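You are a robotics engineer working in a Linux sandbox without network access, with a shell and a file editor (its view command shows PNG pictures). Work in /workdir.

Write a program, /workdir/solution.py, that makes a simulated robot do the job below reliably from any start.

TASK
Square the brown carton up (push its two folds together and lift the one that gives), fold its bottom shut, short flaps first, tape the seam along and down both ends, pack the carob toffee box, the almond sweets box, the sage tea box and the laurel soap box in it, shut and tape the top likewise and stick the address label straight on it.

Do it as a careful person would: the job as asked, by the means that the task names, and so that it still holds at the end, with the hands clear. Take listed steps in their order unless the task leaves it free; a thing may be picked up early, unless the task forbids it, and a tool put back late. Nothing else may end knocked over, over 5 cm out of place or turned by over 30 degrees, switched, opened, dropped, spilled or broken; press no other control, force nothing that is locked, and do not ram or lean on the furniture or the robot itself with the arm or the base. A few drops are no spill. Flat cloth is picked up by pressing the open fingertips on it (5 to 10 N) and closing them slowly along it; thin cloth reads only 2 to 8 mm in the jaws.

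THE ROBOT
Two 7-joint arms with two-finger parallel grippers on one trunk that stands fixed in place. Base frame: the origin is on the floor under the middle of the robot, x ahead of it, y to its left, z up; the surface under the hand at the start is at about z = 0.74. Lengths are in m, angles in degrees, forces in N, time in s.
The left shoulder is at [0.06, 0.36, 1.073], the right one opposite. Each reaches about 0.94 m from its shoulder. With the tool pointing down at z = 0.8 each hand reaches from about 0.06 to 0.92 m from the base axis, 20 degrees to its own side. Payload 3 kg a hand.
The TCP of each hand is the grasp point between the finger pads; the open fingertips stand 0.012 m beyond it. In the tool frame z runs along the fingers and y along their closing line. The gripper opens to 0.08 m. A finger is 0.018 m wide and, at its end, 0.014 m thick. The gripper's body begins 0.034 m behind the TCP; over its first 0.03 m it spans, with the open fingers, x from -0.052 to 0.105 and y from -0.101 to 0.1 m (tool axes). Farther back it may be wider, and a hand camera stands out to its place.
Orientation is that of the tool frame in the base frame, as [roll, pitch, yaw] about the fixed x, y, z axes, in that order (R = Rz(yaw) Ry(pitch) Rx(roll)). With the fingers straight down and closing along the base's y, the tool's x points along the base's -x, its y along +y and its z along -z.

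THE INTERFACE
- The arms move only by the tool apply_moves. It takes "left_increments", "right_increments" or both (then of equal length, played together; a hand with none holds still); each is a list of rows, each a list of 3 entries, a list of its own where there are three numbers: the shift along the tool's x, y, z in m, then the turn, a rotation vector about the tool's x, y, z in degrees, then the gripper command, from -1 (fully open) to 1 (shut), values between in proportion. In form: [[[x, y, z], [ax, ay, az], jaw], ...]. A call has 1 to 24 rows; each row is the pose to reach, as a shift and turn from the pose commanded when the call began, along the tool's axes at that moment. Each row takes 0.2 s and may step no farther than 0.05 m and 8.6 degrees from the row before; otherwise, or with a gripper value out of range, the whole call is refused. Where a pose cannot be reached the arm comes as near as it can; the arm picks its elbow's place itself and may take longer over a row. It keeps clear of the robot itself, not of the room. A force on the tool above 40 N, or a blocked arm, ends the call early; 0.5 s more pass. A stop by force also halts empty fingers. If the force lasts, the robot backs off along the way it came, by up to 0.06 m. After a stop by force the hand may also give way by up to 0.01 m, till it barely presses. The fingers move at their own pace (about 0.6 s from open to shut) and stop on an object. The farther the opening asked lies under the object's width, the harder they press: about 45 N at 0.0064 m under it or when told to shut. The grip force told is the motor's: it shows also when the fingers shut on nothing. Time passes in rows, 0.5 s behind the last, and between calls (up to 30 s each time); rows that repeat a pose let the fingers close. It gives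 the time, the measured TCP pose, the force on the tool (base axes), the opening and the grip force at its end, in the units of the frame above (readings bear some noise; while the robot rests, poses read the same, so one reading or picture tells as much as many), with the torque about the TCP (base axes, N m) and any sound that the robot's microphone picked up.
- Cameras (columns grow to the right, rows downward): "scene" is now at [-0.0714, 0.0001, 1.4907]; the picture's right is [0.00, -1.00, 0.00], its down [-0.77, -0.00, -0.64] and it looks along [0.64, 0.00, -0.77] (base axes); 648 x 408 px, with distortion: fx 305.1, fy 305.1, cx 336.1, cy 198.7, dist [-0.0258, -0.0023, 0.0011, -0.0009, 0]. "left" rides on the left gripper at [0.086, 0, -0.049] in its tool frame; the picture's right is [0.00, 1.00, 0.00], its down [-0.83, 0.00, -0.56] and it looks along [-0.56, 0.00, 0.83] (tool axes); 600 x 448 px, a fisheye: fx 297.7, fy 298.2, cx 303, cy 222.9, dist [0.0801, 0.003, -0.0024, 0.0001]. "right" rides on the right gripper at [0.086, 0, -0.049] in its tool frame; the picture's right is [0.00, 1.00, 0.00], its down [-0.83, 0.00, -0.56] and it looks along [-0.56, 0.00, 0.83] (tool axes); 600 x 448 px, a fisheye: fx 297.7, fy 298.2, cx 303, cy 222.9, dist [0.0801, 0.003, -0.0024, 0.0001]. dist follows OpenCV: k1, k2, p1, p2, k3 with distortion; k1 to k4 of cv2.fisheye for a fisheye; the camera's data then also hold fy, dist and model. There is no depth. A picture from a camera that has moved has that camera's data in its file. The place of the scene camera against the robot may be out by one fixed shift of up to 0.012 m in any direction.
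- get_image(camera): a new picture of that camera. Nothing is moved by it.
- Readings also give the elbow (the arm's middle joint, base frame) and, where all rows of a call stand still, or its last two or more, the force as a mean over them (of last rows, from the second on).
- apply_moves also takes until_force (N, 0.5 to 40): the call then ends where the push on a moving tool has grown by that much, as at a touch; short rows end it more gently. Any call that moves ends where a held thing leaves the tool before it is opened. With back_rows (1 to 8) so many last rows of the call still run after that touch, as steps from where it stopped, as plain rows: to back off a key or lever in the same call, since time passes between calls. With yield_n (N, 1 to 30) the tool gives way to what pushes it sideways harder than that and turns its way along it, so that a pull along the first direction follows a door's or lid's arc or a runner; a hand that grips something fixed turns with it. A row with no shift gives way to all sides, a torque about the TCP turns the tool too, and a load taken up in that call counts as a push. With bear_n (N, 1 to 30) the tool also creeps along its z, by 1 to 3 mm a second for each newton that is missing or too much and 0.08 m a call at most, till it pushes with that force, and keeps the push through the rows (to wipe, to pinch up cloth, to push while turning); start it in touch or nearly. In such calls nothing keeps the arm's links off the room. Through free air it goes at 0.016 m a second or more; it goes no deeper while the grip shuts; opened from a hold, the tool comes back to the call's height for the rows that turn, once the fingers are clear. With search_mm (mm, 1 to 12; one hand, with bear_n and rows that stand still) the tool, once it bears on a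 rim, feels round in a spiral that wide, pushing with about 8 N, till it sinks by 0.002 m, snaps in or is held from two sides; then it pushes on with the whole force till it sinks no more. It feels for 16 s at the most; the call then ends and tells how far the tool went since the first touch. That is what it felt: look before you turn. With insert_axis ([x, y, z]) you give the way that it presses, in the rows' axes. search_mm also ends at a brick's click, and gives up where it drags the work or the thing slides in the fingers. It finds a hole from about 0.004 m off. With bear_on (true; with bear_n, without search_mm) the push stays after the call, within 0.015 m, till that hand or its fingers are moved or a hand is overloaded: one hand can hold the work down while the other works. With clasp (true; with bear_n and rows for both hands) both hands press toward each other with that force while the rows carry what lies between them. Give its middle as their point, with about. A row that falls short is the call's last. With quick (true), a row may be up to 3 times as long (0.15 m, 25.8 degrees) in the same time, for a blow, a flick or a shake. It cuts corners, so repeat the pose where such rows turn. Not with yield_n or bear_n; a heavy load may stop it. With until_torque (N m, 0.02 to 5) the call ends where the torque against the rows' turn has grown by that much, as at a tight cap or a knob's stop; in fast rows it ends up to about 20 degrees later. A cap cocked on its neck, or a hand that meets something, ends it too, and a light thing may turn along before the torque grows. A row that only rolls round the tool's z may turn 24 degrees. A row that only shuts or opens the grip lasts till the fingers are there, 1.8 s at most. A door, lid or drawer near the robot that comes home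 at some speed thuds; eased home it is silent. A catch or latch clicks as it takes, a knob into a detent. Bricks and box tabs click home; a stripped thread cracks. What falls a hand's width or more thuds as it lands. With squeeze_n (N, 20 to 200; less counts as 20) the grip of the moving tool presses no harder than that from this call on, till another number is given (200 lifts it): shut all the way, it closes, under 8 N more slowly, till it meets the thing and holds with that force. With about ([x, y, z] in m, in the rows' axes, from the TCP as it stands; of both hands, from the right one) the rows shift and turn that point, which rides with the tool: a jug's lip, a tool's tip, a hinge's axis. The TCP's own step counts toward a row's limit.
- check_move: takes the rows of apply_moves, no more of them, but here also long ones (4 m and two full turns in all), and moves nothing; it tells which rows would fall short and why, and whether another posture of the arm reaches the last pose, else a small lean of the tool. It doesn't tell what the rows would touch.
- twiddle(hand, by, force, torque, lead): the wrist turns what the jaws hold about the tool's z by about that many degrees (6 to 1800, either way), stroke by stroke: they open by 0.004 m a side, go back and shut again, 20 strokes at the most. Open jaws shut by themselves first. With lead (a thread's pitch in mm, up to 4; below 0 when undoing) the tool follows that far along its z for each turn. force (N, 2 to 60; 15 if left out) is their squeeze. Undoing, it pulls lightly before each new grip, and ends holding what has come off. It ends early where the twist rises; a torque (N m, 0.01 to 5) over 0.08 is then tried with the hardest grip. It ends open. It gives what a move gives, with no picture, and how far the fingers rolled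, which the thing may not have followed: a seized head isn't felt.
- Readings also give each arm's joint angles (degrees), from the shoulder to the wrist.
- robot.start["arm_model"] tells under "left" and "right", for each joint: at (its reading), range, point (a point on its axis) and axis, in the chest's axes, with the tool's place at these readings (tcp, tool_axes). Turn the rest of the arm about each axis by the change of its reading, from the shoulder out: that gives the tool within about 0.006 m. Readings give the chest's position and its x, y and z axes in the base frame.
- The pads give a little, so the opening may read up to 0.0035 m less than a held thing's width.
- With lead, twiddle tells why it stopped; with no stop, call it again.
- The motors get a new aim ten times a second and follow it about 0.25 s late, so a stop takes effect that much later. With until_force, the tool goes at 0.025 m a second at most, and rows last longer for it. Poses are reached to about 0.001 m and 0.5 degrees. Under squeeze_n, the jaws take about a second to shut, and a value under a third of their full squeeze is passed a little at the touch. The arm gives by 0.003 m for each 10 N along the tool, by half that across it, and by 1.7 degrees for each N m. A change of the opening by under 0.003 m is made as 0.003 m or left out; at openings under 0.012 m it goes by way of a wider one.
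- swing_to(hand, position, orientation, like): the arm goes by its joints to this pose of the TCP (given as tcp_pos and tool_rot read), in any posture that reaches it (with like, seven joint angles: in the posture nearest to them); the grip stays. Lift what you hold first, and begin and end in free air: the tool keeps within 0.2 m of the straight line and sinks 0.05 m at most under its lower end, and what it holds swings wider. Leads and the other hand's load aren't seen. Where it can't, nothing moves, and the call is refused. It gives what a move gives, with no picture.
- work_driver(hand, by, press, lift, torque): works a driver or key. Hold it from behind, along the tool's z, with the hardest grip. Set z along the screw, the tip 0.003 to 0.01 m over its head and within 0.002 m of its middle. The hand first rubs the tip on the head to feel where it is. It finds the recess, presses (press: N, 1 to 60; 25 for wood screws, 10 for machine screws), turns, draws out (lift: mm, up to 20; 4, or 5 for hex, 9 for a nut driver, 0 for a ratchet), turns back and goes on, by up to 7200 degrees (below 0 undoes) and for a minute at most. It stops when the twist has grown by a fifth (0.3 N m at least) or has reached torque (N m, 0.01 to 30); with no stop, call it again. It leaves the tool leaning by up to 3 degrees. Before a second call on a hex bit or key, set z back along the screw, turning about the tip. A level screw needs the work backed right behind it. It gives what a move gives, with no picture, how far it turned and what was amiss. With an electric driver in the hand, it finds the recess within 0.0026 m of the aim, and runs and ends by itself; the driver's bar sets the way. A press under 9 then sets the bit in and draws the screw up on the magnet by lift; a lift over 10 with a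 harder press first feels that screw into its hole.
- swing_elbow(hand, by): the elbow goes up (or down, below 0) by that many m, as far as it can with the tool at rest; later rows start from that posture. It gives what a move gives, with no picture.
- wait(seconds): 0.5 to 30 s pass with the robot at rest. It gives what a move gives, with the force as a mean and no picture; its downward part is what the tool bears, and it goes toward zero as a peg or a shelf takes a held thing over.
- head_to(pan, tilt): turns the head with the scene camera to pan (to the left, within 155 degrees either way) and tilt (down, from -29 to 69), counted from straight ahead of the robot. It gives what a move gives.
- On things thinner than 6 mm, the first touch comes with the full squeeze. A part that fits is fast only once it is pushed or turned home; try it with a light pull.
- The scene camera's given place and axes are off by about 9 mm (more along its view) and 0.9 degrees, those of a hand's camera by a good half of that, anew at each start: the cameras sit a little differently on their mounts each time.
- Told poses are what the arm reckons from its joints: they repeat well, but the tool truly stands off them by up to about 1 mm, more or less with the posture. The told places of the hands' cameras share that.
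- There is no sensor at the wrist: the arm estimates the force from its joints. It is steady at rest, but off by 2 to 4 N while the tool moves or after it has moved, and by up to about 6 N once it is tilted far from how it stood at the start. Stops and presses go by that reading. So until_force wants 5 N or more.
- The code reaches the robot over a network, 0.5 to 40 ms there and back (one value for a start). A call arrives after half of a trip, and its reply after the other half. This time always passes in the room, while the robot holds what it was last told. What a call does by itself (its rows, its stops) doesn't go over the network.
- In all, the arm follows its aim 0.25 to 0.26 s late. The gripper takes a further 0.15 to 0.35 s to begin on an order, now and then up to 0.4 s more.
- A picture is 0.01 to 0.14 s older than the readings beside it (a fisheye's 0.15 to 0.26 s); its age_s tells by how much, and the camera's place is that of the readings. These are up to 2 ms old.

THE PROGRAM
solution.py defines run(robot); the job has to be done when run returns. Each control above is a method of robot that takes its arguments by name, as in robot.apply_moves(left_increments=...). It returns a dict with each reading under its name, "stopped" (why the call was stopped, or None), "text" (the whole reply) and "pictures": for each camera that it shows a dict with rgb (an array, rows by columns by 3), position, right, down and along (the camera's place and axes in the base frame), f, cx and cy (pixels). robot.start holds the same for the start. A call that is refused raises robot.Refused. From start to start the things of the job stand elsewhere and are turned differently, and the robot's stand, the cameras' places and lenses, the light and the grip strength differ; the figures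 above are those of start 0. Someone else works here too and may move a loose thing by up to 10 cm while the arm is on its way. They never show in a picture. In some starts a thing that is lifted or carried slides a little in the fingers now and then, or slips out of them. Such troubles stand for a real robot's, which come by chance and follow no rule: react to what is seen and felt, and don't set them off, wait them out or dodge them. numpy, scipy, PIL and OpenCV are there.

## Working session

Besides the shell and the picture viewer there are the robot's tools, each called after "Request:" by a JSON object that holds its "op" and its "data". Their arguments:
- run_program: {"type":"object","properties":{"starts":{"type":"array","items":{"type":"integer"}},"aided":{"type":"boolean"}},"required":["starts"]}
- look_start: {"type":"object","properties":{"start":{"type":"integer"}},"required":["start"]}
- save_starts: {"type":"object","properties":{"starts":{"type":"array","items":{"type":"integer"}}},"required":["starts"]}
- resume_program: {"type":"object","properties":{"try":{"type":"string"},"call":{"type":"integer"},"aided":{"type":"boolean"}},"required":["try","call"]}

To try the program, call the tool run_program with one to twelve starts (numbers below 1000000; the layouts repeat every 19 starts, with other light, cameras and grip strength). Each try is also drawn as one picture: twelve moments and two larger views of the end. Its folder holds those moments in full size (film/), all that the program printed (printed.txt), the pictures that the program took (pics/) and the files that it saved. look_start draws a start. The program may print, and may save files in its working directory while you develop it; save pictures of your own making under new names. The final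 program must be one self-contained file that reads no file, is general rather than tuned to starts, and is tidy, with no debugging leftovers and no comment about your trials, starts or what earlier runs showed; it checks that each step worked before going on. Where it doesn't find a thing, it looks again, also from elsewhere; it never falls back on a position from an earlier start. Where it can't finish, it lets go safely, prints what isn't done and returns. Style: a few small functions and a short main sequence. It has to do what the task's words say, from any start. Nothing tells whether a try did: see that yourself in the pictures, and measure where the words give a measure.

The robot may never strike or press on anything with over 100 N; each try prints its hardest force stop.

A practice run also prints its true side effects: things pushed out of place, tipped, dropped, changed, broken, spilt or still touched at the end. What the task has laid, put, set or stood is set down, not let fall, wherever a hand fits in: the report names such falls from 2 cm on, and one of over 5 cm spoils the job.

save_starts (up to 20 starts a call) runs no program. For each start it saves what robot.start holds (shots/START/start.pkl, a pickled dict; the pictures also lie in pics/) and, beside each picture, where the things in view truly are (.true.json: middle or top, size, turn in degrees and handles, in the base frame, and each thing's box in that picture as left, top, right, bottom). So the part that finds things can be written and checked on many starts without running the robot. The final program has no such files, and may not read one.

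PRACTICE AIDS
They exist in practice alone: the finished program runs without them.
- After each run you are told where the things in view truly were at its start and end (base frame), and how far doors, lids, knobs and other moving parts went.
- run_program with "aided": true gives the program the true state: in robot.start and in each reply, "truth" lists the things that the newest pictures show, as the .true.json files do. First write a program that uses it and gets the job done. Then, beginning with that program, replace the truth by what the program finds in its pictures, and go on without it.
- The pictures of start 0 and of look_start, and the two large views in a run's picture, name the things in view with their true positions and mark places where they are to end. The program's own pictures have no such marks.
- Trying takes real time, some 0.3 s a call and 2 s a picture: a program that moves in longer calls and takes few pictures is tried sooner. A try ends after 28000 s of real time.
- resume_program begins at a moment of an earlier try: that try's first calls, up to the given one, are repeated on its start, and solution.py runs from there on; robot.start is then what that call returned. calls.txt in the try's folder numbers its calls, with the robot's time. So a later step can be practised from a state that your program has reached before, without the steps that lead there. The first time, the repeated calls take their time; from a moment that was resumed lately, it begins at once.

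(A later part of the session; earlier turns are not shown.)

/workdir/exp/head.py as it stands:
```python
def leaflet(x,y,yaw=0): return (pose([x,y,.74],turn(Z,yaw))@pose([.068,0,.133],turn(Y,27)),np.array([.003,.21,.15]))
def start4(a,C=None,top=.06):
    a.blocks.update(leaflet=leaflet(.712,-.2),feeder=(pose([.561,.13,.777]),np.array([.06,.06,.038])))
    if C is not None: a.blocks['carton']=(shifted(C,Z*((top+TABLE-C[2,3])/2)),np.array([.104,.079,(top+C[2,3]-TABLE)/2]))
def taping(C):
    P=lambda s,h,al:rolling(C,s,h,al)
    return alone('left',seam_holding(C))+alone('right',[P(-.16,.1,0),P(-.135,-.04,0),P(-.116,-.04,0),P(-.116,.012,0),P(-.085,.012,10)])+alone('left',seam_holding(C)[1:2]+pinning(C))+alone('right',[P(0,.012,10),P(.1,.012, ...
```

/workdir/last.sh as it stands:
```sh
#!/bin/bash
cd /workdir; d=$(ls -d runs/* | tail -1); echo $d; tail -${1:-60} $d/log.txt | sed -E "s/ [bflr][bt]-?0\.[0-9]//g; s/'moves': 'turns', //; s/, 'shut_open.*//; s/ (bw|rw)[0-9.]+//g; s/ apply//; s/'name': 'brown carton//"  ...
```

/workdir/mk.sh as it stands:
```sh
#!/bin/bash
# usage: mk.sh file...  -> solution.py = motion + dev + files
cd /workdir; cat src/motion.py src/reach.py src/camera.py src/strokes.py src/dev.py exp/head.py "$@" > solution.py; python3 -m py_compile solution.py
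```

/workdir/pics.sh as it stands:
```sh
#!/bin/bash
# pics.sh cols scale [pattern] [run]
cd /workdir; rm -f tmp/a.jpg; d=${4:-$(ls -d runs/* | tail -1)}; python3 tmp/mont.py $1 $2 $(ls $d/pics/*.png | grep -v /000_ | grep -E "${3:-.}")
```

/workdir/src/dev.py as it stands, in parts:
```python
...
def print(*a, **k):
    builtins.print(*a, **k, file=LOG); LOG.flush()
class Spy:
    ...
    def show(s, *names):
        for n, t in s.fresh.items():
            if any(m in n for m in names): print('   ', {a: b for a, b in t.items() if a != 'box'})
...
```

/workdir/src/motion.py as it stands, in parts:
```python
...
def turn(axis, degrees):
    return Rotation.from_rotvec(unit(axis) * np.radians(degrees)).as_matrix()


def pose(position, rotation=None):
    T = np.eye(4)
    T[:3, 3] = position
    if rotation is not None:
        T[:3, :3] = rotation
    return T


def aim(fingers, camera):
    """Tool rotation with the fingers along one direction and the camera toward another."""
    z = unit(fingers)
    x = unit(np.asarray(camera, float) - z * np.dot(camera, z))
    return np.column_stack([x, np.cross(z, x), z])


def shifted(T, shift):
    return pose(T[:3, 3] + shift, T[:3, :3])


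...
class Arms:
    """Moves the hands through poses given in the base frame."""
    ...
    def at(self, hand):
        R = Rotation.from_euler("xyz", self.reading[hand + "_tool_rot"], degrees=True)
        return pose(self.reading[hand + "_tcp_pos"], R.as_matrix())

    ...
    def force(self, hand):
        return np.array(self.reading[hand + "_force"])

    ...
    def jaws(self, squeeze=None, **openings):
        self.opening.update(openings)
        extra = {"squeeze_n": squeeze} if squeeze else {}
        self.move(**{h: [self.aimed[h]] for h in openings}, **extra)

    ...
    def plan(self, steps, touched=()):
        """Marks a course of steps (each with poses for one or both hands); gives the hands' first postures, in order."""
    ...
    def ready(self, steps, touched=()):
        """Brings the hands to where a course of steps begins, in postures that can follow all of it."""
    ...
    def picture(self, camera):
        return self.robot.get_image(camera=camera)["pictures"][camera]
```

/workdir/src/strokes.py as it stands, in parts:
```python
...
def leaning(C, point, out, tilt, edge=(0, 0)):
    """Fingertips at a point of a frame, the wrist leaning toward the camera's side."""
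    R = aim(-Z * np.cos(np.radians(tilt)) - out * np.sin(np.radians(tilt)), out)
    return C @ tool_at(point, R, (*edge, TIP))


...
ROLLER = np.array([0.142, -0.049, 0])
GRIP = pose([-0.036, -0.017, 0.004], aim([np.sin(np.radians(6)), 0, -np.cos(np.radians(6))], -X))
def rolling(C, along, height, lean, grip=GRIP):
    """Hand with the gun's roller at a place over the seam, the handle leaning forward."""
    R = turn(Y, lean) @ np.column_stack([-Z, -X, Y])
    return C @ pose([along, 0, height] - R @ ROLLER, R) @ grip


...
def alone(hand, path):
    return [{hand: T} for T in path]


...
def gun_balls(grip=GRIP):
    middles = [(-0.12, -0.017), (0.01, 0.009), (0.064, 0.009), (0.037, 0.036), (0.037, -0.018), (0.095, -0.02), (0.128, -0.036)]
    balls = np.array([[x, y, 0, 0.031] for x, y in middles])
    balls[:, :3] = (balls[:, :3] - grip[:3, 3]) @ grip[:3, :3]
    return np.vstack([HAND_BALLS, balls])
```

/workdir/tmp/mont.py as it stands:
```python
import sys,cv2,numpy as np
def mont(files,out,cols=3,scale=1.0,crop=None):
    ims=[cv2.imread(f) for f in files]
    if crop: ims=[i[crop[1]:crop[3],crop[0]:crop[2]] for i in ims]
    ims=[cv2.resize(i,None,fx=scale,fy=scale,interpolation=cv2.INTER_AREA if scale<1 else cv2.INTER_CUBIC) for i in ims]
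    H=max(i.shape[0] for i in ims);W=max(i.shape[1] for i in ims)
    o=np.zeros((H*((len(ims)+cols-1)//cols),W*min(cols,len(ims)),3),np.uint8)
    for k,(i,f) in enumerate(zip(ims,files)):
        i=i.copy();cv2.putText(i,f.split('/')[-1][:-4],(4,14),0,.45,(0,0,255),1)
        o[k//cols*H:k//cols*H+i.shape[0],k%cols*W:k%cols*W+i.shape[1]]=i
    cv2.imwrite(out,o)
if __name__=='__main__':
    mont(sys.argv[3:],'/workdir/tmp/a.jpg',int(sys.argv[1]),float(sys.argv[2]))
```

```bash
cd /workdir && W=150 ./last.sh 70 | grep -v "{" | sed -E 's/ (bb|fb|lb|rb|lw)[0-9.]+//g'; ./pics.sh 2 1.1
```

```text
runs/046_start4
#1 318s wait L[0.467 -0.086 1.019] F[-1.2 0.7 0.0] w64 R[0.411 -0.529 1.023] F[-1.2 -1.4 0.2] w50
ready [0.05 0.48 3.52] [('l', array([-33.,  55., 124., 140., -87., 102.,  61.])), ('r', array([ -96.,   32.,  106.,  124.,   19.,   65., -147.]))]
#2 320s L[0.466 -0.086 1.137] F[0.2 1.7 -0.8] w50
#3 325s swing L[0.313 -0.031 1.137] F[0.8 0.6 0.7] w50
#4 326s L[0.313 -0.030 1.035] F[-0.7 0.6 2.2] w50
#5 327s R[0.411 -0.528 1.137] F[-0.2 -2.7 0.5] w50
#6 331s swing R[0.548 -0.228 1.137] F[-2.4 -3.5 1.5] w50
#7 333s R[0.547 -0.228 1.035] F[-3.0 -2.3 1.5] w50
#8 334s L[0.327 -0.045 0.893] F[-1.0 -0.3 3.3] w50 R[0.531 -0.215 0.893] F[-3.7 -3.0 -0.4] w50
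#9 336s L[0.342 -0.058 0.863] F[-2.8 -0.2 3.1] w50 R[0.516 -0.202 0.863] F[-3.1 -3.8 0.4] w50
#10 337s L[0.357 -0.072 0.863] F[-9.2 7.3 4.6] w50 R[0.500 -0.191 0.863] F[4.3 -9.3 -1.4] w50
#11 342s L[0.400 -0.040 0.890] F[-6.9 6.3 1.2] w50 R[0.543 -0.159 0.889] F[5.9 -7.1 2.5] w50
#12 343s L[0.399 -0.040 0.864] F[-6.9 6.1 2.1] w50 R[0.543 -0.159 0.864] F[7.0 -7.0 1.9] w50
#13 345s L[0.400 -0.040 0.850] F[-6.5 5.4 0.2] w50 R[0.543 -0.160 0.849] F[6.8 -7.4 2.7] w50
#14 346s L[0.384 -0.026 0.849] F[1.9 -2.3 -0.3] w50 R[0.558 -0.171 0.849] F[-0.3 -2.3 2.2] w50
#15 348s L[0.353 -0.001 1.019] F[0.3 0.6 -0.7] w50 R[0.589 -0.198 1.020] F[0.0 -1.2 2.5] w50
#16 pic scene
#17 pic left
ready [0.67 0.74 3.95] [('l', array([ 29., -32.,  28., 148., -34.,  36.,  31.])), ('r', 0)]
#18 349s L[0.353 -0.001 1.137] F[1.4 -0.2 -1.9] w50
#19 355s swing L[0.351 -0.003 1.137] F[-1.0 -0.7 -0.2] w50
#20 356s L[0.349 -0.003 1.018] F[-0.4 -0.3 2.4] w50
#21 358s R[0.586 -0.200 1.018] F[-3.2 -1.3 1.4] w50
#22 360s L[0.363 -0.017 0.876] F[-0.4 -0.9 1.8] w50 R[0.570 -0.187 0.876] F[-2.0 -2.3 0.3] w50
#23 362s L[0.379 -0.031 0.847] F[-0.7 0.7 1.7] w50 R[0.554 -0.175 0.846] F[-2.9 -3.6 -0.3] w50
#24 364s L[0.395 -0.045 0.846] F[-7.5 6.5 2.5] w50 R[0.539 -0.163 0.846] F[2.1 -6.6 -0.7] w50 bt3.1 ft3.1
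#25 369s L[0.400 -0.039 0.850] F[-3.3 5.1 2.1] w50 R[0.543 -0.158 0.850] F[4.8 -8.1 1.5] w50 bt3.2 ft3.8
#26 370s L[0.399 -0.040 0.811] F[-2.7 4.5 2.4] w50 R[0.543 -0.158 0.811] F[2.2 -5.9 1.9] w50 bt3.2 ft3.8
#27 371s L[0.400 -0.039 0.797] F[-2.5 3.7 2.1] w50 R[0.543 -0.158 0.796] F[3.7 -6.1 1.9] w50 bt3.2 ft3.8
#28 373s L[0.383 -0.025 0.796] F[2.8 -0.9 -0.1] w50 R[0.558 -0.170 0.796] F[-1.6 -2.1 2.2] w50 bt1.5 ft1.5
#29 374s L[0.352 -0.001 0.967] F[0.6 1.3 0.6] w50 R[0.589 -0.197 0.967] F[0.3 -2.5 3.3] w50 bt1.5 ft1.5
#30 pic scene bt1.5 ft1.5
ready [1.   1.   0.89] [('l', 0), ('r', 0)]
#31 376s L[0.373 -0.020 0.969] F[-1.1 1.0 -0.5] w28 bt1.5 ft1.5
#32 378s R[0.566 -0.180 0.969] F[0.1 -2.5 0.2] w12 bt1.5 ft1.5
#33 378s L[0.430 -0.067 0.969] F[-2.0 1.1 0.2] w12 R[0.511 -0.134 0.970] F[-0.4 -1.2 2.8] w12 bt1.5 ft1.5
#34 384s L[0.373 -0.019 0.969] F[0.1 0.8 -0.8] w12 R[0.567 -0.181 0.968] F[-0.9 0.6 0.3] w12 bt-45.7 ft-45.4
#35 pic scene bt-45.7 ft-45.4
END 35
```

View /workdir/tmp/a.jpg

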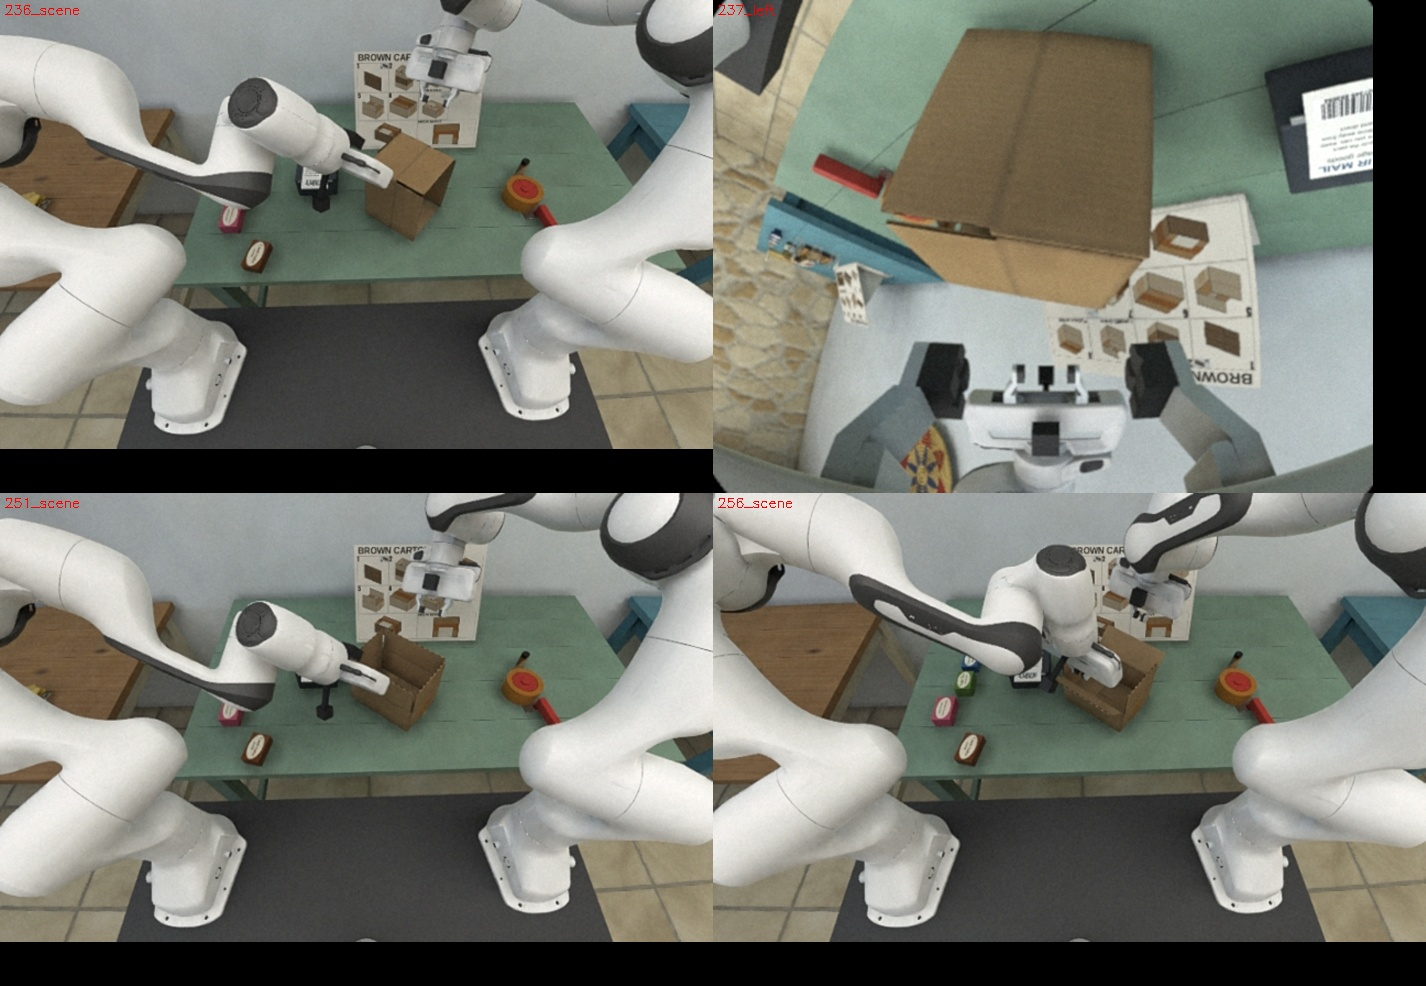

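```bash
cd /workdir && python3 - <<'E'
import cv2,numpy as np
a=cv2.imread('runs/046_start4/pics/236_scene.png')[110:225,320:425]
b=cv2.imread('runs/046_start4/pics/237_left.png')[170:300,140:420]
c=cv2.imread('runs/046_start4/pics/251_scene.png')[115:230,315:420]
r=lambda im,h:cv2.resize(im,(int(im.shape[1]*h/im.shape[0]),h),interpolation=cv2.INTER_CUBIC)
top=np.hstack([r(a,520),r(c,520)]); bot=r(b,int(b.shape[0]*top.shape[1]/b.shape[1])); bot=cv2.resize(bot,(top.shape[1],bot.shape[0]))
cv2.imwrite('tmp/a.jpg',np.vstack([top,bot]))
E
grep "wall" runs/046_start4/log.txt | head -5 | cut -c1-120
```

```text
    {'name': 'brown carton right wall', 'centre': [0.47, -0.099, 0.945], 'moves': 'turns', 'axis': [0.64, 0.77, 0.0], 'p
    {'name': 'brown carton back wall', 'centre': [0.529, -0.148, 0.843], 'moves': 'turns', 'axis': [0.64, 0.77, 0.0], 'p
    {'name': 'brown carton back wall', 'centre': [0.529, -0.149, 0.787], 'moves': 'turns', 'axis': [0.0, 0.0, -1.0], 'pi
    {'name': 'brown carton right wall', 'centre': [0.534, -0.021, 0.787], 'moves': 'turns', 'axis': [0.0, 0.0, -1.0], 'p
    {'name': 'brown carton left wall', 'centre': [0.405, -0.179, 0.787], 'moves': 'turns', 'axis': [0.0, 0.0, -1.0], 'pi
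```

View /workdir/tmp/a.jpg

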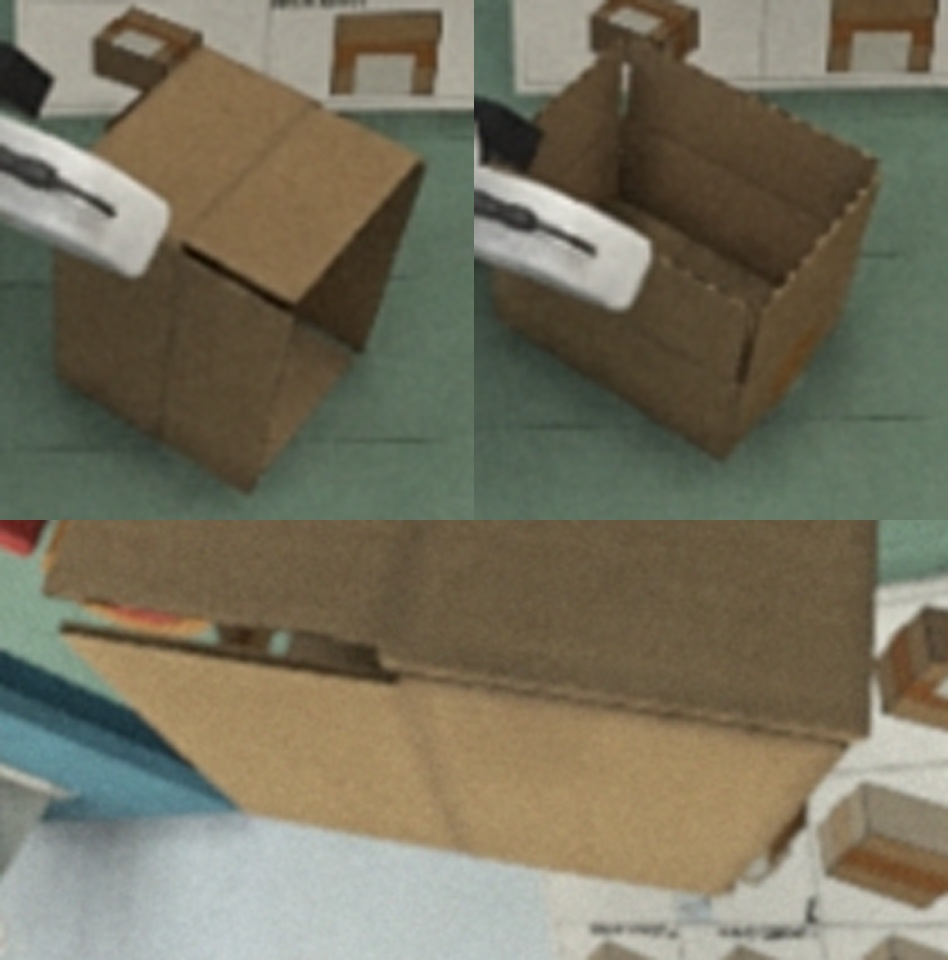

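```bash
cd /workdir
cat > exp/e18.py <<'E'
def main(r):
    a=Arms(r); r.verbose=1
    C0=pose([.432,-.1275,.907],turn(Z,230)); C=C0@pose([.008,0,0]); start4(a,C); a.links['right'].load=gun_balls()
    a.opening['left']=.064
    P=lambda s,h,al:rolling(C,s,h,al)
    def go(*w,step=.006):
        a.go(right=list(w),step=step,swivel=3); F=C[:3,:3].T@a.force('right'); print('   F',F.round(1),'roller',((np.linalg.inv(C)@a.at('right')@np.linalg.inv(GRIP))@np.r_[ROLLER,1])[:3],(np.linalg.inv(C)@np.r_[r.truth['brown carton']['centre'],1])[:2])
    H=lambda s,n,h,t:leaning(C,[s,n,h],-X,t,(0,0))
    a.aimed['right']=P(.082,.009,10)
    a.go(left=[H(-.06,-.2,.1,10),H(-.06,-.08,.08,10)],step=.03)
    a.go(left=[H(-.06,0,.03,10),H(-.06,0,.01,10)]); a.go(left=H(-.06,0,-.004,10),step=.004)
    go(P(.1,.009,10),P(.11,.011,20)); go(P(.117,.006,40),P(.117,-.003,50)); go(P(.109,-.012,52)); go(P(.109,-.025,52)); go(P(.109,-.04,52)); go(P(.109,-.062,52))
    for al in (46,40,34,28,22):
        go(P(.109+max(0,(43-al))*.0005,-.062,al))
    go(P(.121,-.07,22)); go(P(.124,-.08,22)); go(P(.14,-.085,22)); go(P(.17,-.06,22),step=.015); go(P(.2,.08,20),step=.02)
    a.go(left=H(-.06,0,.1,10)); a.picture('scene'); r.show('gun')
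E
./mk.sh exp/e18.py
```

```text
(no output)
```

Request:
{"op": "resume_program", "data": {"try": "043_start4", "call": 133, "aided": true}}

```text
start 4: the program ran to its end; ended at 299 s after 16 calls; force stops 1, the hardest at 42 N; side effects: pp carton back bottom is still touched; pp carton front bottom is still touched; pp gun is still touched; picture: runs/047_start4/film.png
truly, at the start (base frame, m): brown carton middle [0.405, -0.125, 0.742], turned -90.0 degrees; carob toffee box middle [0.296, 0.278, 0.756], turned 166.0 degrees; brown carton inside top [0.365, -0.125, 0.818], turned -90.0 degrees; almond sweets box middle [0.301, 0.123, 0.758], turned -172.0 degrees; sage tea box middle [0.426, 0.055, 0.76], turned -107.0 degrees; laurel soap box middle [0.419, 0.171, 0.755], turned 22.0 degrees; address label middle [0.535, 0.13, 0.815], turned -90.0 degrees; brown carton back top flap middle [0.489, -0.275, 0.751], turned to 0.0 degrees (shut 90.0, open 0.0); brown carton front top flap middle [0.489, -0.125, 0.742], turned to 0.0 degrees (shut 90.0, open 0.0); brown carton back wall middle [0.405, -0.275, 0.751], turned to 178.0 degrees (shut 90.0, open 0.0); brown carton left top flap middle [0.485, -0.1, 0.748], turned to 0.0 degrees (shut 90.0, open 0.0); brown carton left wall middle [0.405, -0.1, 0.748], turned to 2.0 degrees (shut 90.0, open 0.0); leaflet middle [0.809, -0.2, 0.873], turned -90.0 degrees; brown carton back bottom flap middle [0.321, -0.275, 0.751], turned to 0.0 degrees (shut 90.0, open 0.0); label feeder middle [0.561, 0.13, 0.777], turned -90.0 degrees; brown carton front bottom flap middle [0.321, -0.125, 0.742], turned to 0.0 degrees (shut 90.0, open 0.0)
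truly, at the end (base frame, m): brown carton middle [0.378, -0.075, 0.861], turned -129.0 degrees; carob toffee box middle [0.296, 0.278, 0.756], turned 166.0 degrees; brown carton inside top [0.437, -0.124, 0.901], turned -129.0 degrees; almond sweets box middle [0.42, 0.371, 0.758], turned -180.0 degrees; sage tea box middle [0.52, 0.331, 0.76], turned 0.0 degrees; laurel soap box middle [0.62, 0.33, 0.755], turned 0.0 degrees; address label middle [0.535, 0.131, 0.815], turned -90.0 degrees; brown carton left bottom flap middle [0.478, -0.075, 0.903], turned to 90.0 degrees (shut 90.0, open 0.0); red tape gun middle [0.342, -0.236, 0.995], turned 51.0 degrees; brown carton back bottom flap middle [0.467, -0.149, 0.907], turned to 90.3 degrees (shut 90.0, open 0.0); brown carton front bottom flap middle [0.407, -0.099, 0.907], turned to 90.3 degrees (shut 90.0, open 0.0); brown carton left wall middle [0.502, -0.046, 0.861], turned to 89.9 degrees (shut 90.0, open 0.0); brown carton back wall middle [0.497, -0.173, 0.861], turned to 90.1 degrees (shut 90.0, open 0.0); brown carton right bottom flap middle [0.397, -0.173, 0.903], turned to 90.0 degrees (shut 90.0, open 0.0); brown carton right wall middle [0.373, -0.203, 0.861], turned to 89.9 degrees (shut 90.0, open 0.0); brown carton front top flap middle [0.378, -0.075, 0.778], turned to 0.1 degrees (shut 90.0, open 0.0)
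truly, parts that move: brown carton back top flap turns from 90 (shut) to 0 (open) degrees: 0 at the start, 0 to 0 on the way, 0 at the end; brown carton front top flap turns from 90 (shut) to 0 (open) degrees: 0 at the start, -0.4 to 0.7 on the way, 0.1 at the end; brown carton back wall turns from 90 (shut) to 0 (open) degrees: 178 at the start, 90.1 to 178 on the way, 90.1 at the end; brown carton left top flap turns from 90 (shut) to 0 (open) degrees: 0 at the start, 0 to 0 on the way, 0 at the end; brown carton left wall turns from 90 (shut) to 0 (open) degrees: 2 at the start, 2 to 89.9 on the way, 89.9 at the end; brown carton back bottom flap turns from 90 (shut) to 0 (open) degrees: 0 at the start, 0 to 90.3 on the way, 90.3 at the end; brown carton front bottom flap turns from 90 (shut) to 0 (open) degrees: 0 at the start, 0 to 90.3 on the way, 90.3 at the end; brown carton right bottom flap turns from 90 (shut) to 0 (open) degrees: 90 at the start, 90 to 90 on the way, 90 at the end
line 578, in go
    a.go(right=list(w),step=step,swivel=3); F=C[:3,:3].T@a.force('right'); print('   F',F.round(1),'roller',((np.linalg.inv(C)@a.at('right')@np.linalg.inv(GRIP))@np.r_[ROLLER,1])[:3],(np.linalg.inv(C)@np.r_[r.truth['brown carton']['centre'],1])[:2])
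    ~~~~^^^^^^^^^^^^^^^^^^^^^^^^^^^^^^^^^^
  File "solution.py", line 212, in go
    raise Failed(f"a move was stopped ({stopped})")
<run_path>.Failed: a move was stopped (stopped in row 2 (right hand): the force on the tool passed its limit at 42 N (the readings are from after the stop); the commanded pose is now the measured one)
```

```bash
cd /workdir && W=170 ./last.sh 70 | sed -E 's/ (bb|fb|lb|rb|lw)[0-9.]+//g'; python3 - <<'E'
import cv2,glob
im=cv2.imread(sorted(glob.glob(sorted(glob.glob('runs/*'))[-1]+'/pics/*scene.png'))[-1])[120:235,315:500]
cv2.imwrite('tmp/a.jpg',cv2.resize(im,None,fx=5,fy=5,interpolation=cv2.INTER_CUBIC))
E
```

```text
runs/047_start4
#1 274s wait L[0.225 -0.060 0.946] F[-0.8 0.5 1.7] w64 R[0.379 -0.197 1.101] F[-1.8 -1.9 13.8] w22
#2 277s L[0.405 -0.034 0.999] F[0.0 1.7 -2.0] w64
#3 279s L[0.466 -0.086 0.929] F[0.6 0.8 0.2] w64
#4 280s L[0.468 -0.086 0.922] F[-1.3 2.0 13.6] w64
#5 283s R[0.340 -0.244 1.097] F[-2.6 -3.3 -2.5] w22 heard: rip
   F [ 4.2  0.1 -2.5] roller [0.1106 0.0012 0.0115] [-0.0001 -0.0756]
#6 287s R[0.281 -0.314 1.043] F[-2.0 -2.6 -3.1] w22
   F [ 3.3  0.1 -3.1] roller [ 0.1171 -0.001  -0.003 ] [-0.0001 -0.0756]
#7 288s R[0.282 -0.313 1.030] F[-5.3 -8.0 -1.4] w22 heard: rip
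   F [ 9.5  1.1 -1.4] roller [ 0.1144 -0.0005 -0.0149] [-0.0001 -0.0756]
#8 289s R[0.282 -0.314 1.018] F[-5.1 -7.8 -3.3] w22
   F [ 9.3  1.1 -3.3] roller [ 0.114   0.0001 -0.0272] [-0.0001 -0.0756]
#9 290s R[0.282 -0.313 1.002] F[-6.5 -5.3 -2.3] w22 heard: rip
   F [ 8.2 -1.6 -2.3] roller [ 0.114  -0.0001 -0.0431] [-0.0001 -0.0756]
#10 292s R[0.281 -0.313 0.980] F[-7.7 -8.1 -3.4] w22
   F [11.2 -0.7 -3.4] roller [ 0.1139 -0.0009 -0.0651] [-0.0001 -0.0756]
#11 293s R[0.291 -0.302 0.992] F[-4.9 -5.5 -3.5] w22
   F [ 7.4 -0.2 -3.5] roller [ 0.1135  0.0004 -0.0642] [-0.0001 -0.0756]
#12 294s R[0.299 -0.291 1.003] F[-9.0 -11.1 0.6] w22 heard: snap
   F [14.3  0.2  0.6] roller [ 0.1151  0.0001 -0.0626] [-0.0007 -0.0748]
#13 295s R[0.308 -0.282 1.013] F[-13.1 -14.6 6.1] w22
   F [19.6 -0.7  6.1] roller [ 0.12   -0.0001 -0.0613] [-0.0015 -0.0755]
#14 296s R[0.317 -0.271 1.021] F[-14.5 -17.7 13.1] w22
   F [22.9  0.3 13.1] roller [ 0.1247 -0.0009 -0.0597] [-0.0029 -0.0753]
#15 298s R[0.327 -0.259 1.027] F[-15.5 -16.3 19.7] w24
   F [22.4 -1.4 19.7] roller [ 0.1271 -0.0022 -0.0574] [-0.0029 -0.0753]
#16 299s R[0.327 -0.261 1.023] F[-2.4 -3.5 -2.5] w22 stopped in row 2 (right hand): the force on the tool passed its limit at 42 N (the
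Traceback (most recent call last):
  File "solution.py", line 551, in run
    main(spy)
    ~~~~^^^^^
  File "solution.py", line 586, in main
    go(P(.121,-.07,22)); go(P(.124,-.08,22)); go(P(.14,-.085,22)); go(P(.17,-.06,22),step=.015); go(P(.2,.08,20),step=.02)
    ~~^^^^^^^^^^^^^^^^^
  File "solution.py", line 578, in go
    a.go(right=list(w),step=step,swivel=3); F=C[:3,:3].T@a.force('right'); print('   F',F.round(1),'roller',((np.linalg.inv(C)@a.at('right')@np.linalg.inv(GRIP))@np.r_[RO
    ~~~~^^^^^^^^^^^^^^^^^^^^^^^^^^^^^^^^^^
  File "solution.py", line 212, in go
    raise Failed(f"a move was stopped ({stopped})")
<run_path>.Failed: a move was stopped (stopped in row 2 (right hand): the force on the tool passed its limit at 42 N (the readings are from after the stop); the commanded

END 16Traceback (most recent call last):
  File "<stdin>", line 2, in <module>
IndexError: list index out of range
```

View /workdir/tmp/a.jpg

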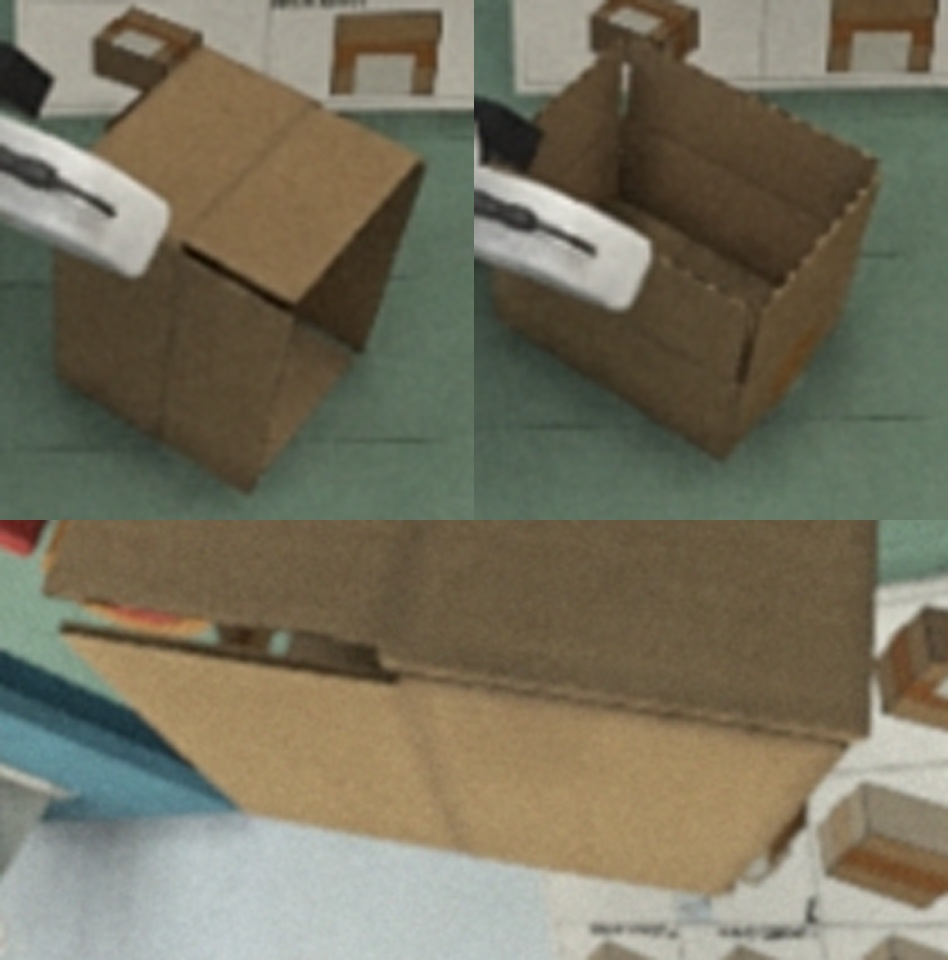

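```bash
cd /workdir
python3 - <<'E'
import pickle
log=pickle.load(open('/workdir/runs/047_start4/log.pkl','rb'))
print([ (k,v) for k,v in log[11][2].items() if k not in('truth',) and not k.startswith(('left','right'))])
E
cat > exp/e21.py <<'E'
def main(r):
    a=Arms(r); r.verbose=1
    C=pose([.468,-.099,.833],turn(Z,230)); start4(a,C,.07)
    a.go(right=pose([.5,-.36,1.05],a.aimed['right'][:3,:3]),step=.04)
    B={'sage tea box':(.52,.331,0,.04,1,0),'almond sweets box':(.42,.371,0,.036,-1,0),'laurel soap box':(.62,.33,0,.03,1,.04),'carob toffee box':(.296,.278,166,.032,-1,.036)}
    for name,(x,y,yaw,high,end,under) in B.items():
        a.opening['left']=.075
        z=max(.803,.748+under+high+.002)
        P=C@pose([end*.042,0,z-.833],aim(-Z,-end*X))
        best=None
        for f in (0,180):
            G=pose([x,y,.74+high+.001],aim(-Z,turn(Z,yaw+f)@X)); G2=pose([x,y,.97],G[:3,:3]); P2=shifted(P,(.97-z)*Z)
            st=alone('left',[shifted(G,.1*Z),G,G2,P2,P]); m=a.plan(st,['carton'])[0]; print(f,m)
            if best is None or m>best[0]: best=(m,G,G2,P2,st)
        m,G,G2,P2,st=best
        a.ready(st if m>0 else st[:3],['carton'])
        a.go(left=shifted(G,.03*Z),step=.03); a.go(left=G,step=.008); a.jaws(20,left=0); a.go(left=G2,step=.03)
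        a.ready(alone('left',[P2,P]),['carton'])
        a.go(left=shifted(P,(.86-z)*Z),step=.025); a.go(left=shifted(P,.008*Z),step=.008); a.go(left=P,step=.004); r.show(name)
        a.jaws(left=.062); r.show(name); a.go(left=P2,step=.02); r.show(name,'left wall')
    a.picture('left'); r.show('box')
E
./mk.sh exp/e21.py
```

```text
[('stopped', None), ('t', 294.3), ('chest position', [-0.0004, -0.0, 1.073]), ('chest axes', [[1.0, 0.0, 0.0003], [0.0, 1.0, 0.0001], [-0.0003, -0.0001, 1.0]]), ('head pan, tilt', [-1.7, 56.7]), ('heard', 'snap')]
```

Request:
{"op": "resume_program", "data": {"try": "046_start4", "call": 200, "aided": true}}

```text
start 4: the program ran to its end; ended at 472 s after 43 calls; force stops 0; side effects: none; picture: runs/048_start4/film.png
truly, at the start (base frame, m): brown carton middle [0.405, -0.125, 0.742], turned -90.0 degrees; carob toffee box middle [0.296, 0.278, 0.756], turned 166.0 degrees; brown carton inside top [0.365, -0.125, 0.818], turned -90.0 degrees; almond sweets box middle [0.301, 0.123, 0.758], turned -172.0 degrees; sage tea box middle [0.426, 0.055, 0.76], turned -107.0 degrees; laurel soap box middle [0.419, 0.171, 0.755], turned 22.0 degrees; address label middle [0.535, 0.13, 0.815], turned -90.0 degrees; brown carton back top flap middle [0.489, -0.275, 0.751], turned to 0.0 degrees (shut 90.0, open 0.0); brown carton front top flap middle [0.489, -0.125, 0.742], turned to 0.0 degrees (shut 90.0, open 0.0); brown carton back wall middle [0.405, -0.275, 0.751], turned to 178.0 degrees (shut 90.0, open 0.0); brown carton left top flap middle [0.485, -0.1, 0.748], turned to 0.0 degrees (shut 90.0, open 0.0); brown carton left wall middle [0.405, -0.1, 0.748], turned to 2.0 degrees (shut 90.0,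 open 0.0); leaflet middle [0.809, -0.2, 0.873], turned -90.0 degrees; brown carton back bottom flap middle [0.321, -0.275, 0.751], turned to 0.0 degrees (shut 90.0, open 0.0); label feeder middle [0.561, 0.13, 0.777], turned -90.0 degrees; brown carton front bottom flap middle [0.321, -0.125, 0.742], turned to 0.0 degrees (shut 90.0, open 0.0)
truly, at the end (base frame, m): brown carton middle [0.41, -0.049, 0.787], turned 50.0 degrees; carob toffee box middle [0.296, 0.278, 0.756], turned 166.0 degrees; brown carton inside top [0.469, -0.098, 0.748], turned 50.0 degrees; almond sweets box middle [0.498, -0.069, 0.765], turned -130.0 degrees; sage tea box middle [0.443, -0.134, 0.767], turned -129.0 degrees; laurel soap box middle [0.441, -0.131, 0.802], turned 49.0 degrees; address label middle [0.535, 0.131, 0.815], turned -90.0 degrees; brown carton left top flap middle [0.404, -0.176, 0.867], turned to 0.1 degrees (shut 90.0, open 0.0); brown carton back top flap middle [0.55, -0.164, 0.86], turned to -45.8 degrees (shut 90.0, open 0.0); brown carton right top flap middle [0.534, -0.019, 0.867], turned to -0.0 degrees (shut 90.0, open 0.0); brown carton front top flap middle [0.389, -0.031, 0.86], turned to -45.6 degrees (shut 90.0, open 0.0); brown carton left wall middle [0.404, -0.176, 0.787], turned to 89.9 degrees (shut 90.0, open 0.0); brown carton back wall middle [0.529, -0.147, 0.787], turned to 90.1 degrees (shut 90.0, open 0.0); label feeder middle [0.561, 0.131, 0.777], turned -90.0 degrees
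truly, parts that move: brown carton back top flap turns from 90 (shut) to 0 (open) degrees: 0 at the start, -63.2 to 3.5 on the way, -45.8 at the end; brown carton front top flap turns from 90 (shut) to 0 (open) degrees: 0 at the start, -58 to 3.6 on the way, -45.6 at the end; brown carton back wall turns from 90 (shut) to 0 (open) degrees: 178 at the start, 90.1 to 178 on the way, 90.1 at the end; brown carton left top flap turns from 90 (shut) to 0 (open) degrees: 0 at the start, 0 to 0.1 on the way, 0.1 at the end; brown carton left wall turns from 90 (shut) to 0 (open) degrees: 2 at the start, 2 to 89.9 on the way, 89.9 at the end; brown carton back bottom flap turns from 90 (shut) to 0 (open) degrees: 0 at the start, 0 to 90.3 on the way, 90.2 at the end; brown carton front bottom flap turns from 90 (shut) to 0 (open) degrees: 0 at the start, 0 to 90.3 on the way, 90.2 at the end; brown carton left bottom flap turns from 90 (shut) to 0 (open) degrees: 89.9 at the start, 89.8 to 89.9 on the way, 89.8 at the end
Traceback (most recent call last):
  File "solution.py", line 551, in run
    main(spy)
    ~~~~^^^^^
  File "solution.py", line 587, in main
    a.ready(st if m>0 else st[:3],['carton'])
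    ~~~~~~~^^^^^^^^^^^^^^^^^^^^^^^^^^^^^^^^^^
  File "solution.py", line 184, in ready
    raise Failed("the arms find no way to their next place")
<run_path>.Failed: the arms find no way to their next place
```

```bash
cd /workdir && W=150 ./last.sh 100 | sed -E "s/ (bb|fb|lb|rb|lw)[0-9.]+//g; s/'size.*'yaw'/yaw/; s/, 'foot.*//; s/, 'axis.*//"; ./pics.sh 1 1.3
```

```text
runs/048_start4
#1 385s wait L[0.373 -0.019 0.969] F[-0.7 0.8 -0.9] w12 R[0.566 -0.180 0.968] F[-0.3 -0.1 0.1] w12 bt-45.8 ft-45.6
#2 387s R[0.500 -0.361 1.051] F[1.0 -0.1 1.4] w12 bt-45.8 ft-45.6
0 0.9981666446980617
180 0.9982587823754755
ready [1.   1.   2.28] [('l', array([  2., -17.,   1., 128.,   0.,  70.,   3.])), ('r', 0)]
#3 389s L[0.372 -0.019 1.137] F[-0.3 -0.3 0.3] w74 bt-45.8 ft-45.6
#4 393s swing L[0.520 0.331 1.137] F[0.3 -1.0 1.2] w74 bt-45.8 ft-45.6
#5 394s L[0.519 0.331 0.881] F[-0.2 0.1 0.5] w74 bt-45.8
#6 396s L[0.520 0.331 0.811] F[0.0 -0.4 -0.4] w74 bt-45.8
#7 397s L[0.520 0.331 0.780] F[-0.4 0.3 0.9] w74 bt-45.8
#8 399s L[0.520 0.331 0.780] F[-0.3 0.3 1.0] w46 bt-45.8
#9 401s L[0.519 0.331 0.970] F[-0.3 -0.1 -1.1] w46 bt-45.8
ready [1.   1.   2.03] [('l', 0), ('r', 0)]
#10 405s L[0.442 -0.131 0.970] F[0.3 1.0 -0.9] w46 bt-45.8 ft-45.6
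#11 406s L[0.441 -0.132 0.860] F[0.3 0.5 0.8] w46 bt-45.8 ft-45.6
#12 408s L[0.443 -0.132 0.814] F[-0.1 1.4 7.5] w46 bt-52.4 ft-48.9
#13 410s L[0.443 -0.133 0.810] F[0.6 2.3 14.4] w46 bt-61.5 ft-57.8
    {'name': 'sage tea box', 'centre': [0.443, -0.133, 0.789], yaw: -129.0, 'tilt': 0
#14 412s L[0.443 -0.134 0.812] F[-0.3 1.4 2.0] w62 bt-56.6 ft-52.6
    {'name': 'sage tea box', 'centre': [0.443, -0.133, 0.767], yaw: -129.0, 'tilt': 0
#15 414s L[0.442 -0.131 0.970] F[-1.3 0.4 -1.6] w62 bt-45.8 ft-45.6
    {'name': 'sage tea box', 'centre': [0.443, -0.134, 0.767], yaw: -129.0, 'tilt': 0
    { left wall', 'centre': [0.404, -0.176, 0.787]
0 -24.79263734134112
180 0.39567681947216615
ready [0.4  1.   2.98] [('l', 0), ('r', 0)]
#16 418s L[0.419 0.370 0.877] F[-1.4 0.9 0.5] w76 bt-45.8
#17 420s L[0.420 0.371 0.807] F[1.0 -0.4 0.8] w76 bt-45.8
#18 421s L[0.420 0.371 0.777] F[-0.8 0.4 3.0] w76 bt-45.8
#19 423s L[0.420 0.371 0.777] F[-1.0 0.3 2.9] w51 bt-45.8
#20 425s L[0.419 0.370 0.970] F[-0.1 0.7 -1.3] w51 bt-45.8
ready [0.48 1.   3.55] [('l', 0), ('r', 0)]
#21 427s L[0.495 -0.067 0.970] F[0.1 0.0 -2.3] w51 bt-45.8 ft-45.6
#22 429s L[0.495 -0.067 0.860] F[-1.2 -0.7 0.1] w51 bt-45.8 ft-45.6
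#23 431s L[0.496 -0.068 0.814] F[-0.9 0.9 7.3] w51 bt-51.2 ft-48.7
#24 432s L[0.497 -0.069 0.809] F[-0.5 -0.7 12.8] w51 bt-63.2 ft-58.0
    {'name': 'almond sweets box', 'centre': [0.497, -0.069, 0.791], yaw: -130.0, 'tilt': 0
#25 434s L[0.497 -0.069 0.812] F[-1.4 1.2 3.8] w62 bt-56.9 ft-53.4
    {'name': 'almond sweets box', 'centre': [0.498, -0.069, 0.765], yaw: -130.0, 'tilt': 0
#26 437s L[0.495 -0.067 0.970] F[0.2 0.6 -0.8] w62 bt-45.8 ft-45.6
    {'name': 'almond sweets box', 'centre': [0.498, -0.069, 0.765], yaw: -130.0, 'tilt': 0
    { left wall', 'centre': [0.404, -0.176, 0.787]
0 0.9980314303061079
180 0.9973082528996856
ready [1.   1.   2.28] [('l', array([  -1.,   -0.,    4.,  109.,   -0.,   71., -177.])), ('r', 0)]
#27 439s L[0.496 -0.066 1.138] F[-1.8 -0.7 0.0] w75 bt-45.8 ft-45.6
#28 446s swing L[0.620 0.330 1.137] F[-0.1 1.5 0.1] w75 bt-45.8 ft-45.6
#29 447s L[0.620 0.330 0.871] F[-0.7 1.0 1.3] w75 bt-45.8
#30 449s L[0.620 0.330 0.801] F[-0.5 0.4 2.7] w75 bt-45.8
#31 450s L[0.620 0.330 0.771] F[-0.7 1.8 1.8] w75 bt-45.8
#32 452s L[0.620 0.330 0.771] F[-1.1 0.9 2.8] w50 bt-45.8
#33 454s L[0.620 0.330 0.970] F[-1.1 -0.7 -1.9] w50 bt-45.8
ready [1.   1.   2.03] [('r', 0), ('l', 0)]
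#34 457s L[0.439 -0.131 0.970] F[0.1 0.8 -1.1] w50 bt-45.8 ft-45.6
#35 458s L[0.440 -0.131 0.860] F[0.0 0.6 -0.5] w50 bt-45.8 ft-45.6
#36 460s L[0.440 -0.131 0.829] F[-0.7 0.2 1.2] w50 bt-45.8 ft-45.6
#37 461s L[0.440 -0.131 0.820] F[-1.5 0.6 1.0] w50 bt-45.8 ft-45.6
    {'name': 'laurel soap box', 'centre': [0.441, -0.131, 0.804], yaw: 50.0, 'tilt': 0
#38 462s L[0.440 -0.131 0.820] F[-1.4 0.6 1.9] w62 bt-45.8 ft-45.6
    {'name': 'laurel soap box', 'centre': [0.441, -0.131, 0.802], yaw: 49.0, 'tilt': 0
#39 464s L[0.440 -0.131 0.970] F[-0.7 0.3 -0.6] w62 bt-45.8 ft-45.6
    {'name': 'laurel soap box', 'centre': [0.441, -0.131, 0.802], yaw: 49.0, 'tilt': 0
    { left wall', 'centre': [0.404, -0.176, 0.787]
0 -49.431625507464844
180 -91.99239795749358
ready [-49.43   1.     1.53] [('l', 1), ('r', 0)]
#40 468s L[0.500 0.321 1.120] F[-1.4 -0.9 0.3] w75 R[0.501 -0.320 1.121] F[-0.8 -1.3 1.5] w12 bt-45.8 ft-45.6
ready [-40.14   1.     9.54] [('l', 1), ('r', 0)]
#41 470s L[0.460 0.270 1.150] F[0.1 1.7 0.3] w75 R[0.460 -0.271 1.150] F[0.0 -1.6 1.8] w12 bt-45.8 ft-45.6
ready [-40.67   1.     8.37] [('r', 0), ('l', 1)]
#42 471s L[0.500 0.220 1.180] F[-1.3 0.7 -0.7] w75 R[0.500 -0.220 1.181] F[1.0 -1.6 1.3] w12 bt-45.8 ft-45.6
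ready [-44.95   1.     6.71] [('l', 1), ('r', 0)]
#43 472s L[0.460 0.170 1.210] F[-0.2 0.3 -0.2] w75 R[0.460 -0.171 1.210] F[0.8 -0.8 1.9] w12 bt-45.8 ft-45.6
Traceback (most recent call last):
  File "solution.py", line 551, in run
    main(spy)
    ~~~~^^^^^
  File "solution.py", line 587, in main
    a.ready(st if m>0 else st[:3],['carton'])
    ~~~~~~~^^^^^^^^^^^^^^^^^^^^^^^^^^^^^^^^^^
  File "solution.py", line 184, in ready
    raise Failed("the arms find no way to their next place")
<run_path>.Failed: the arms find no way to their next place

END 43
```

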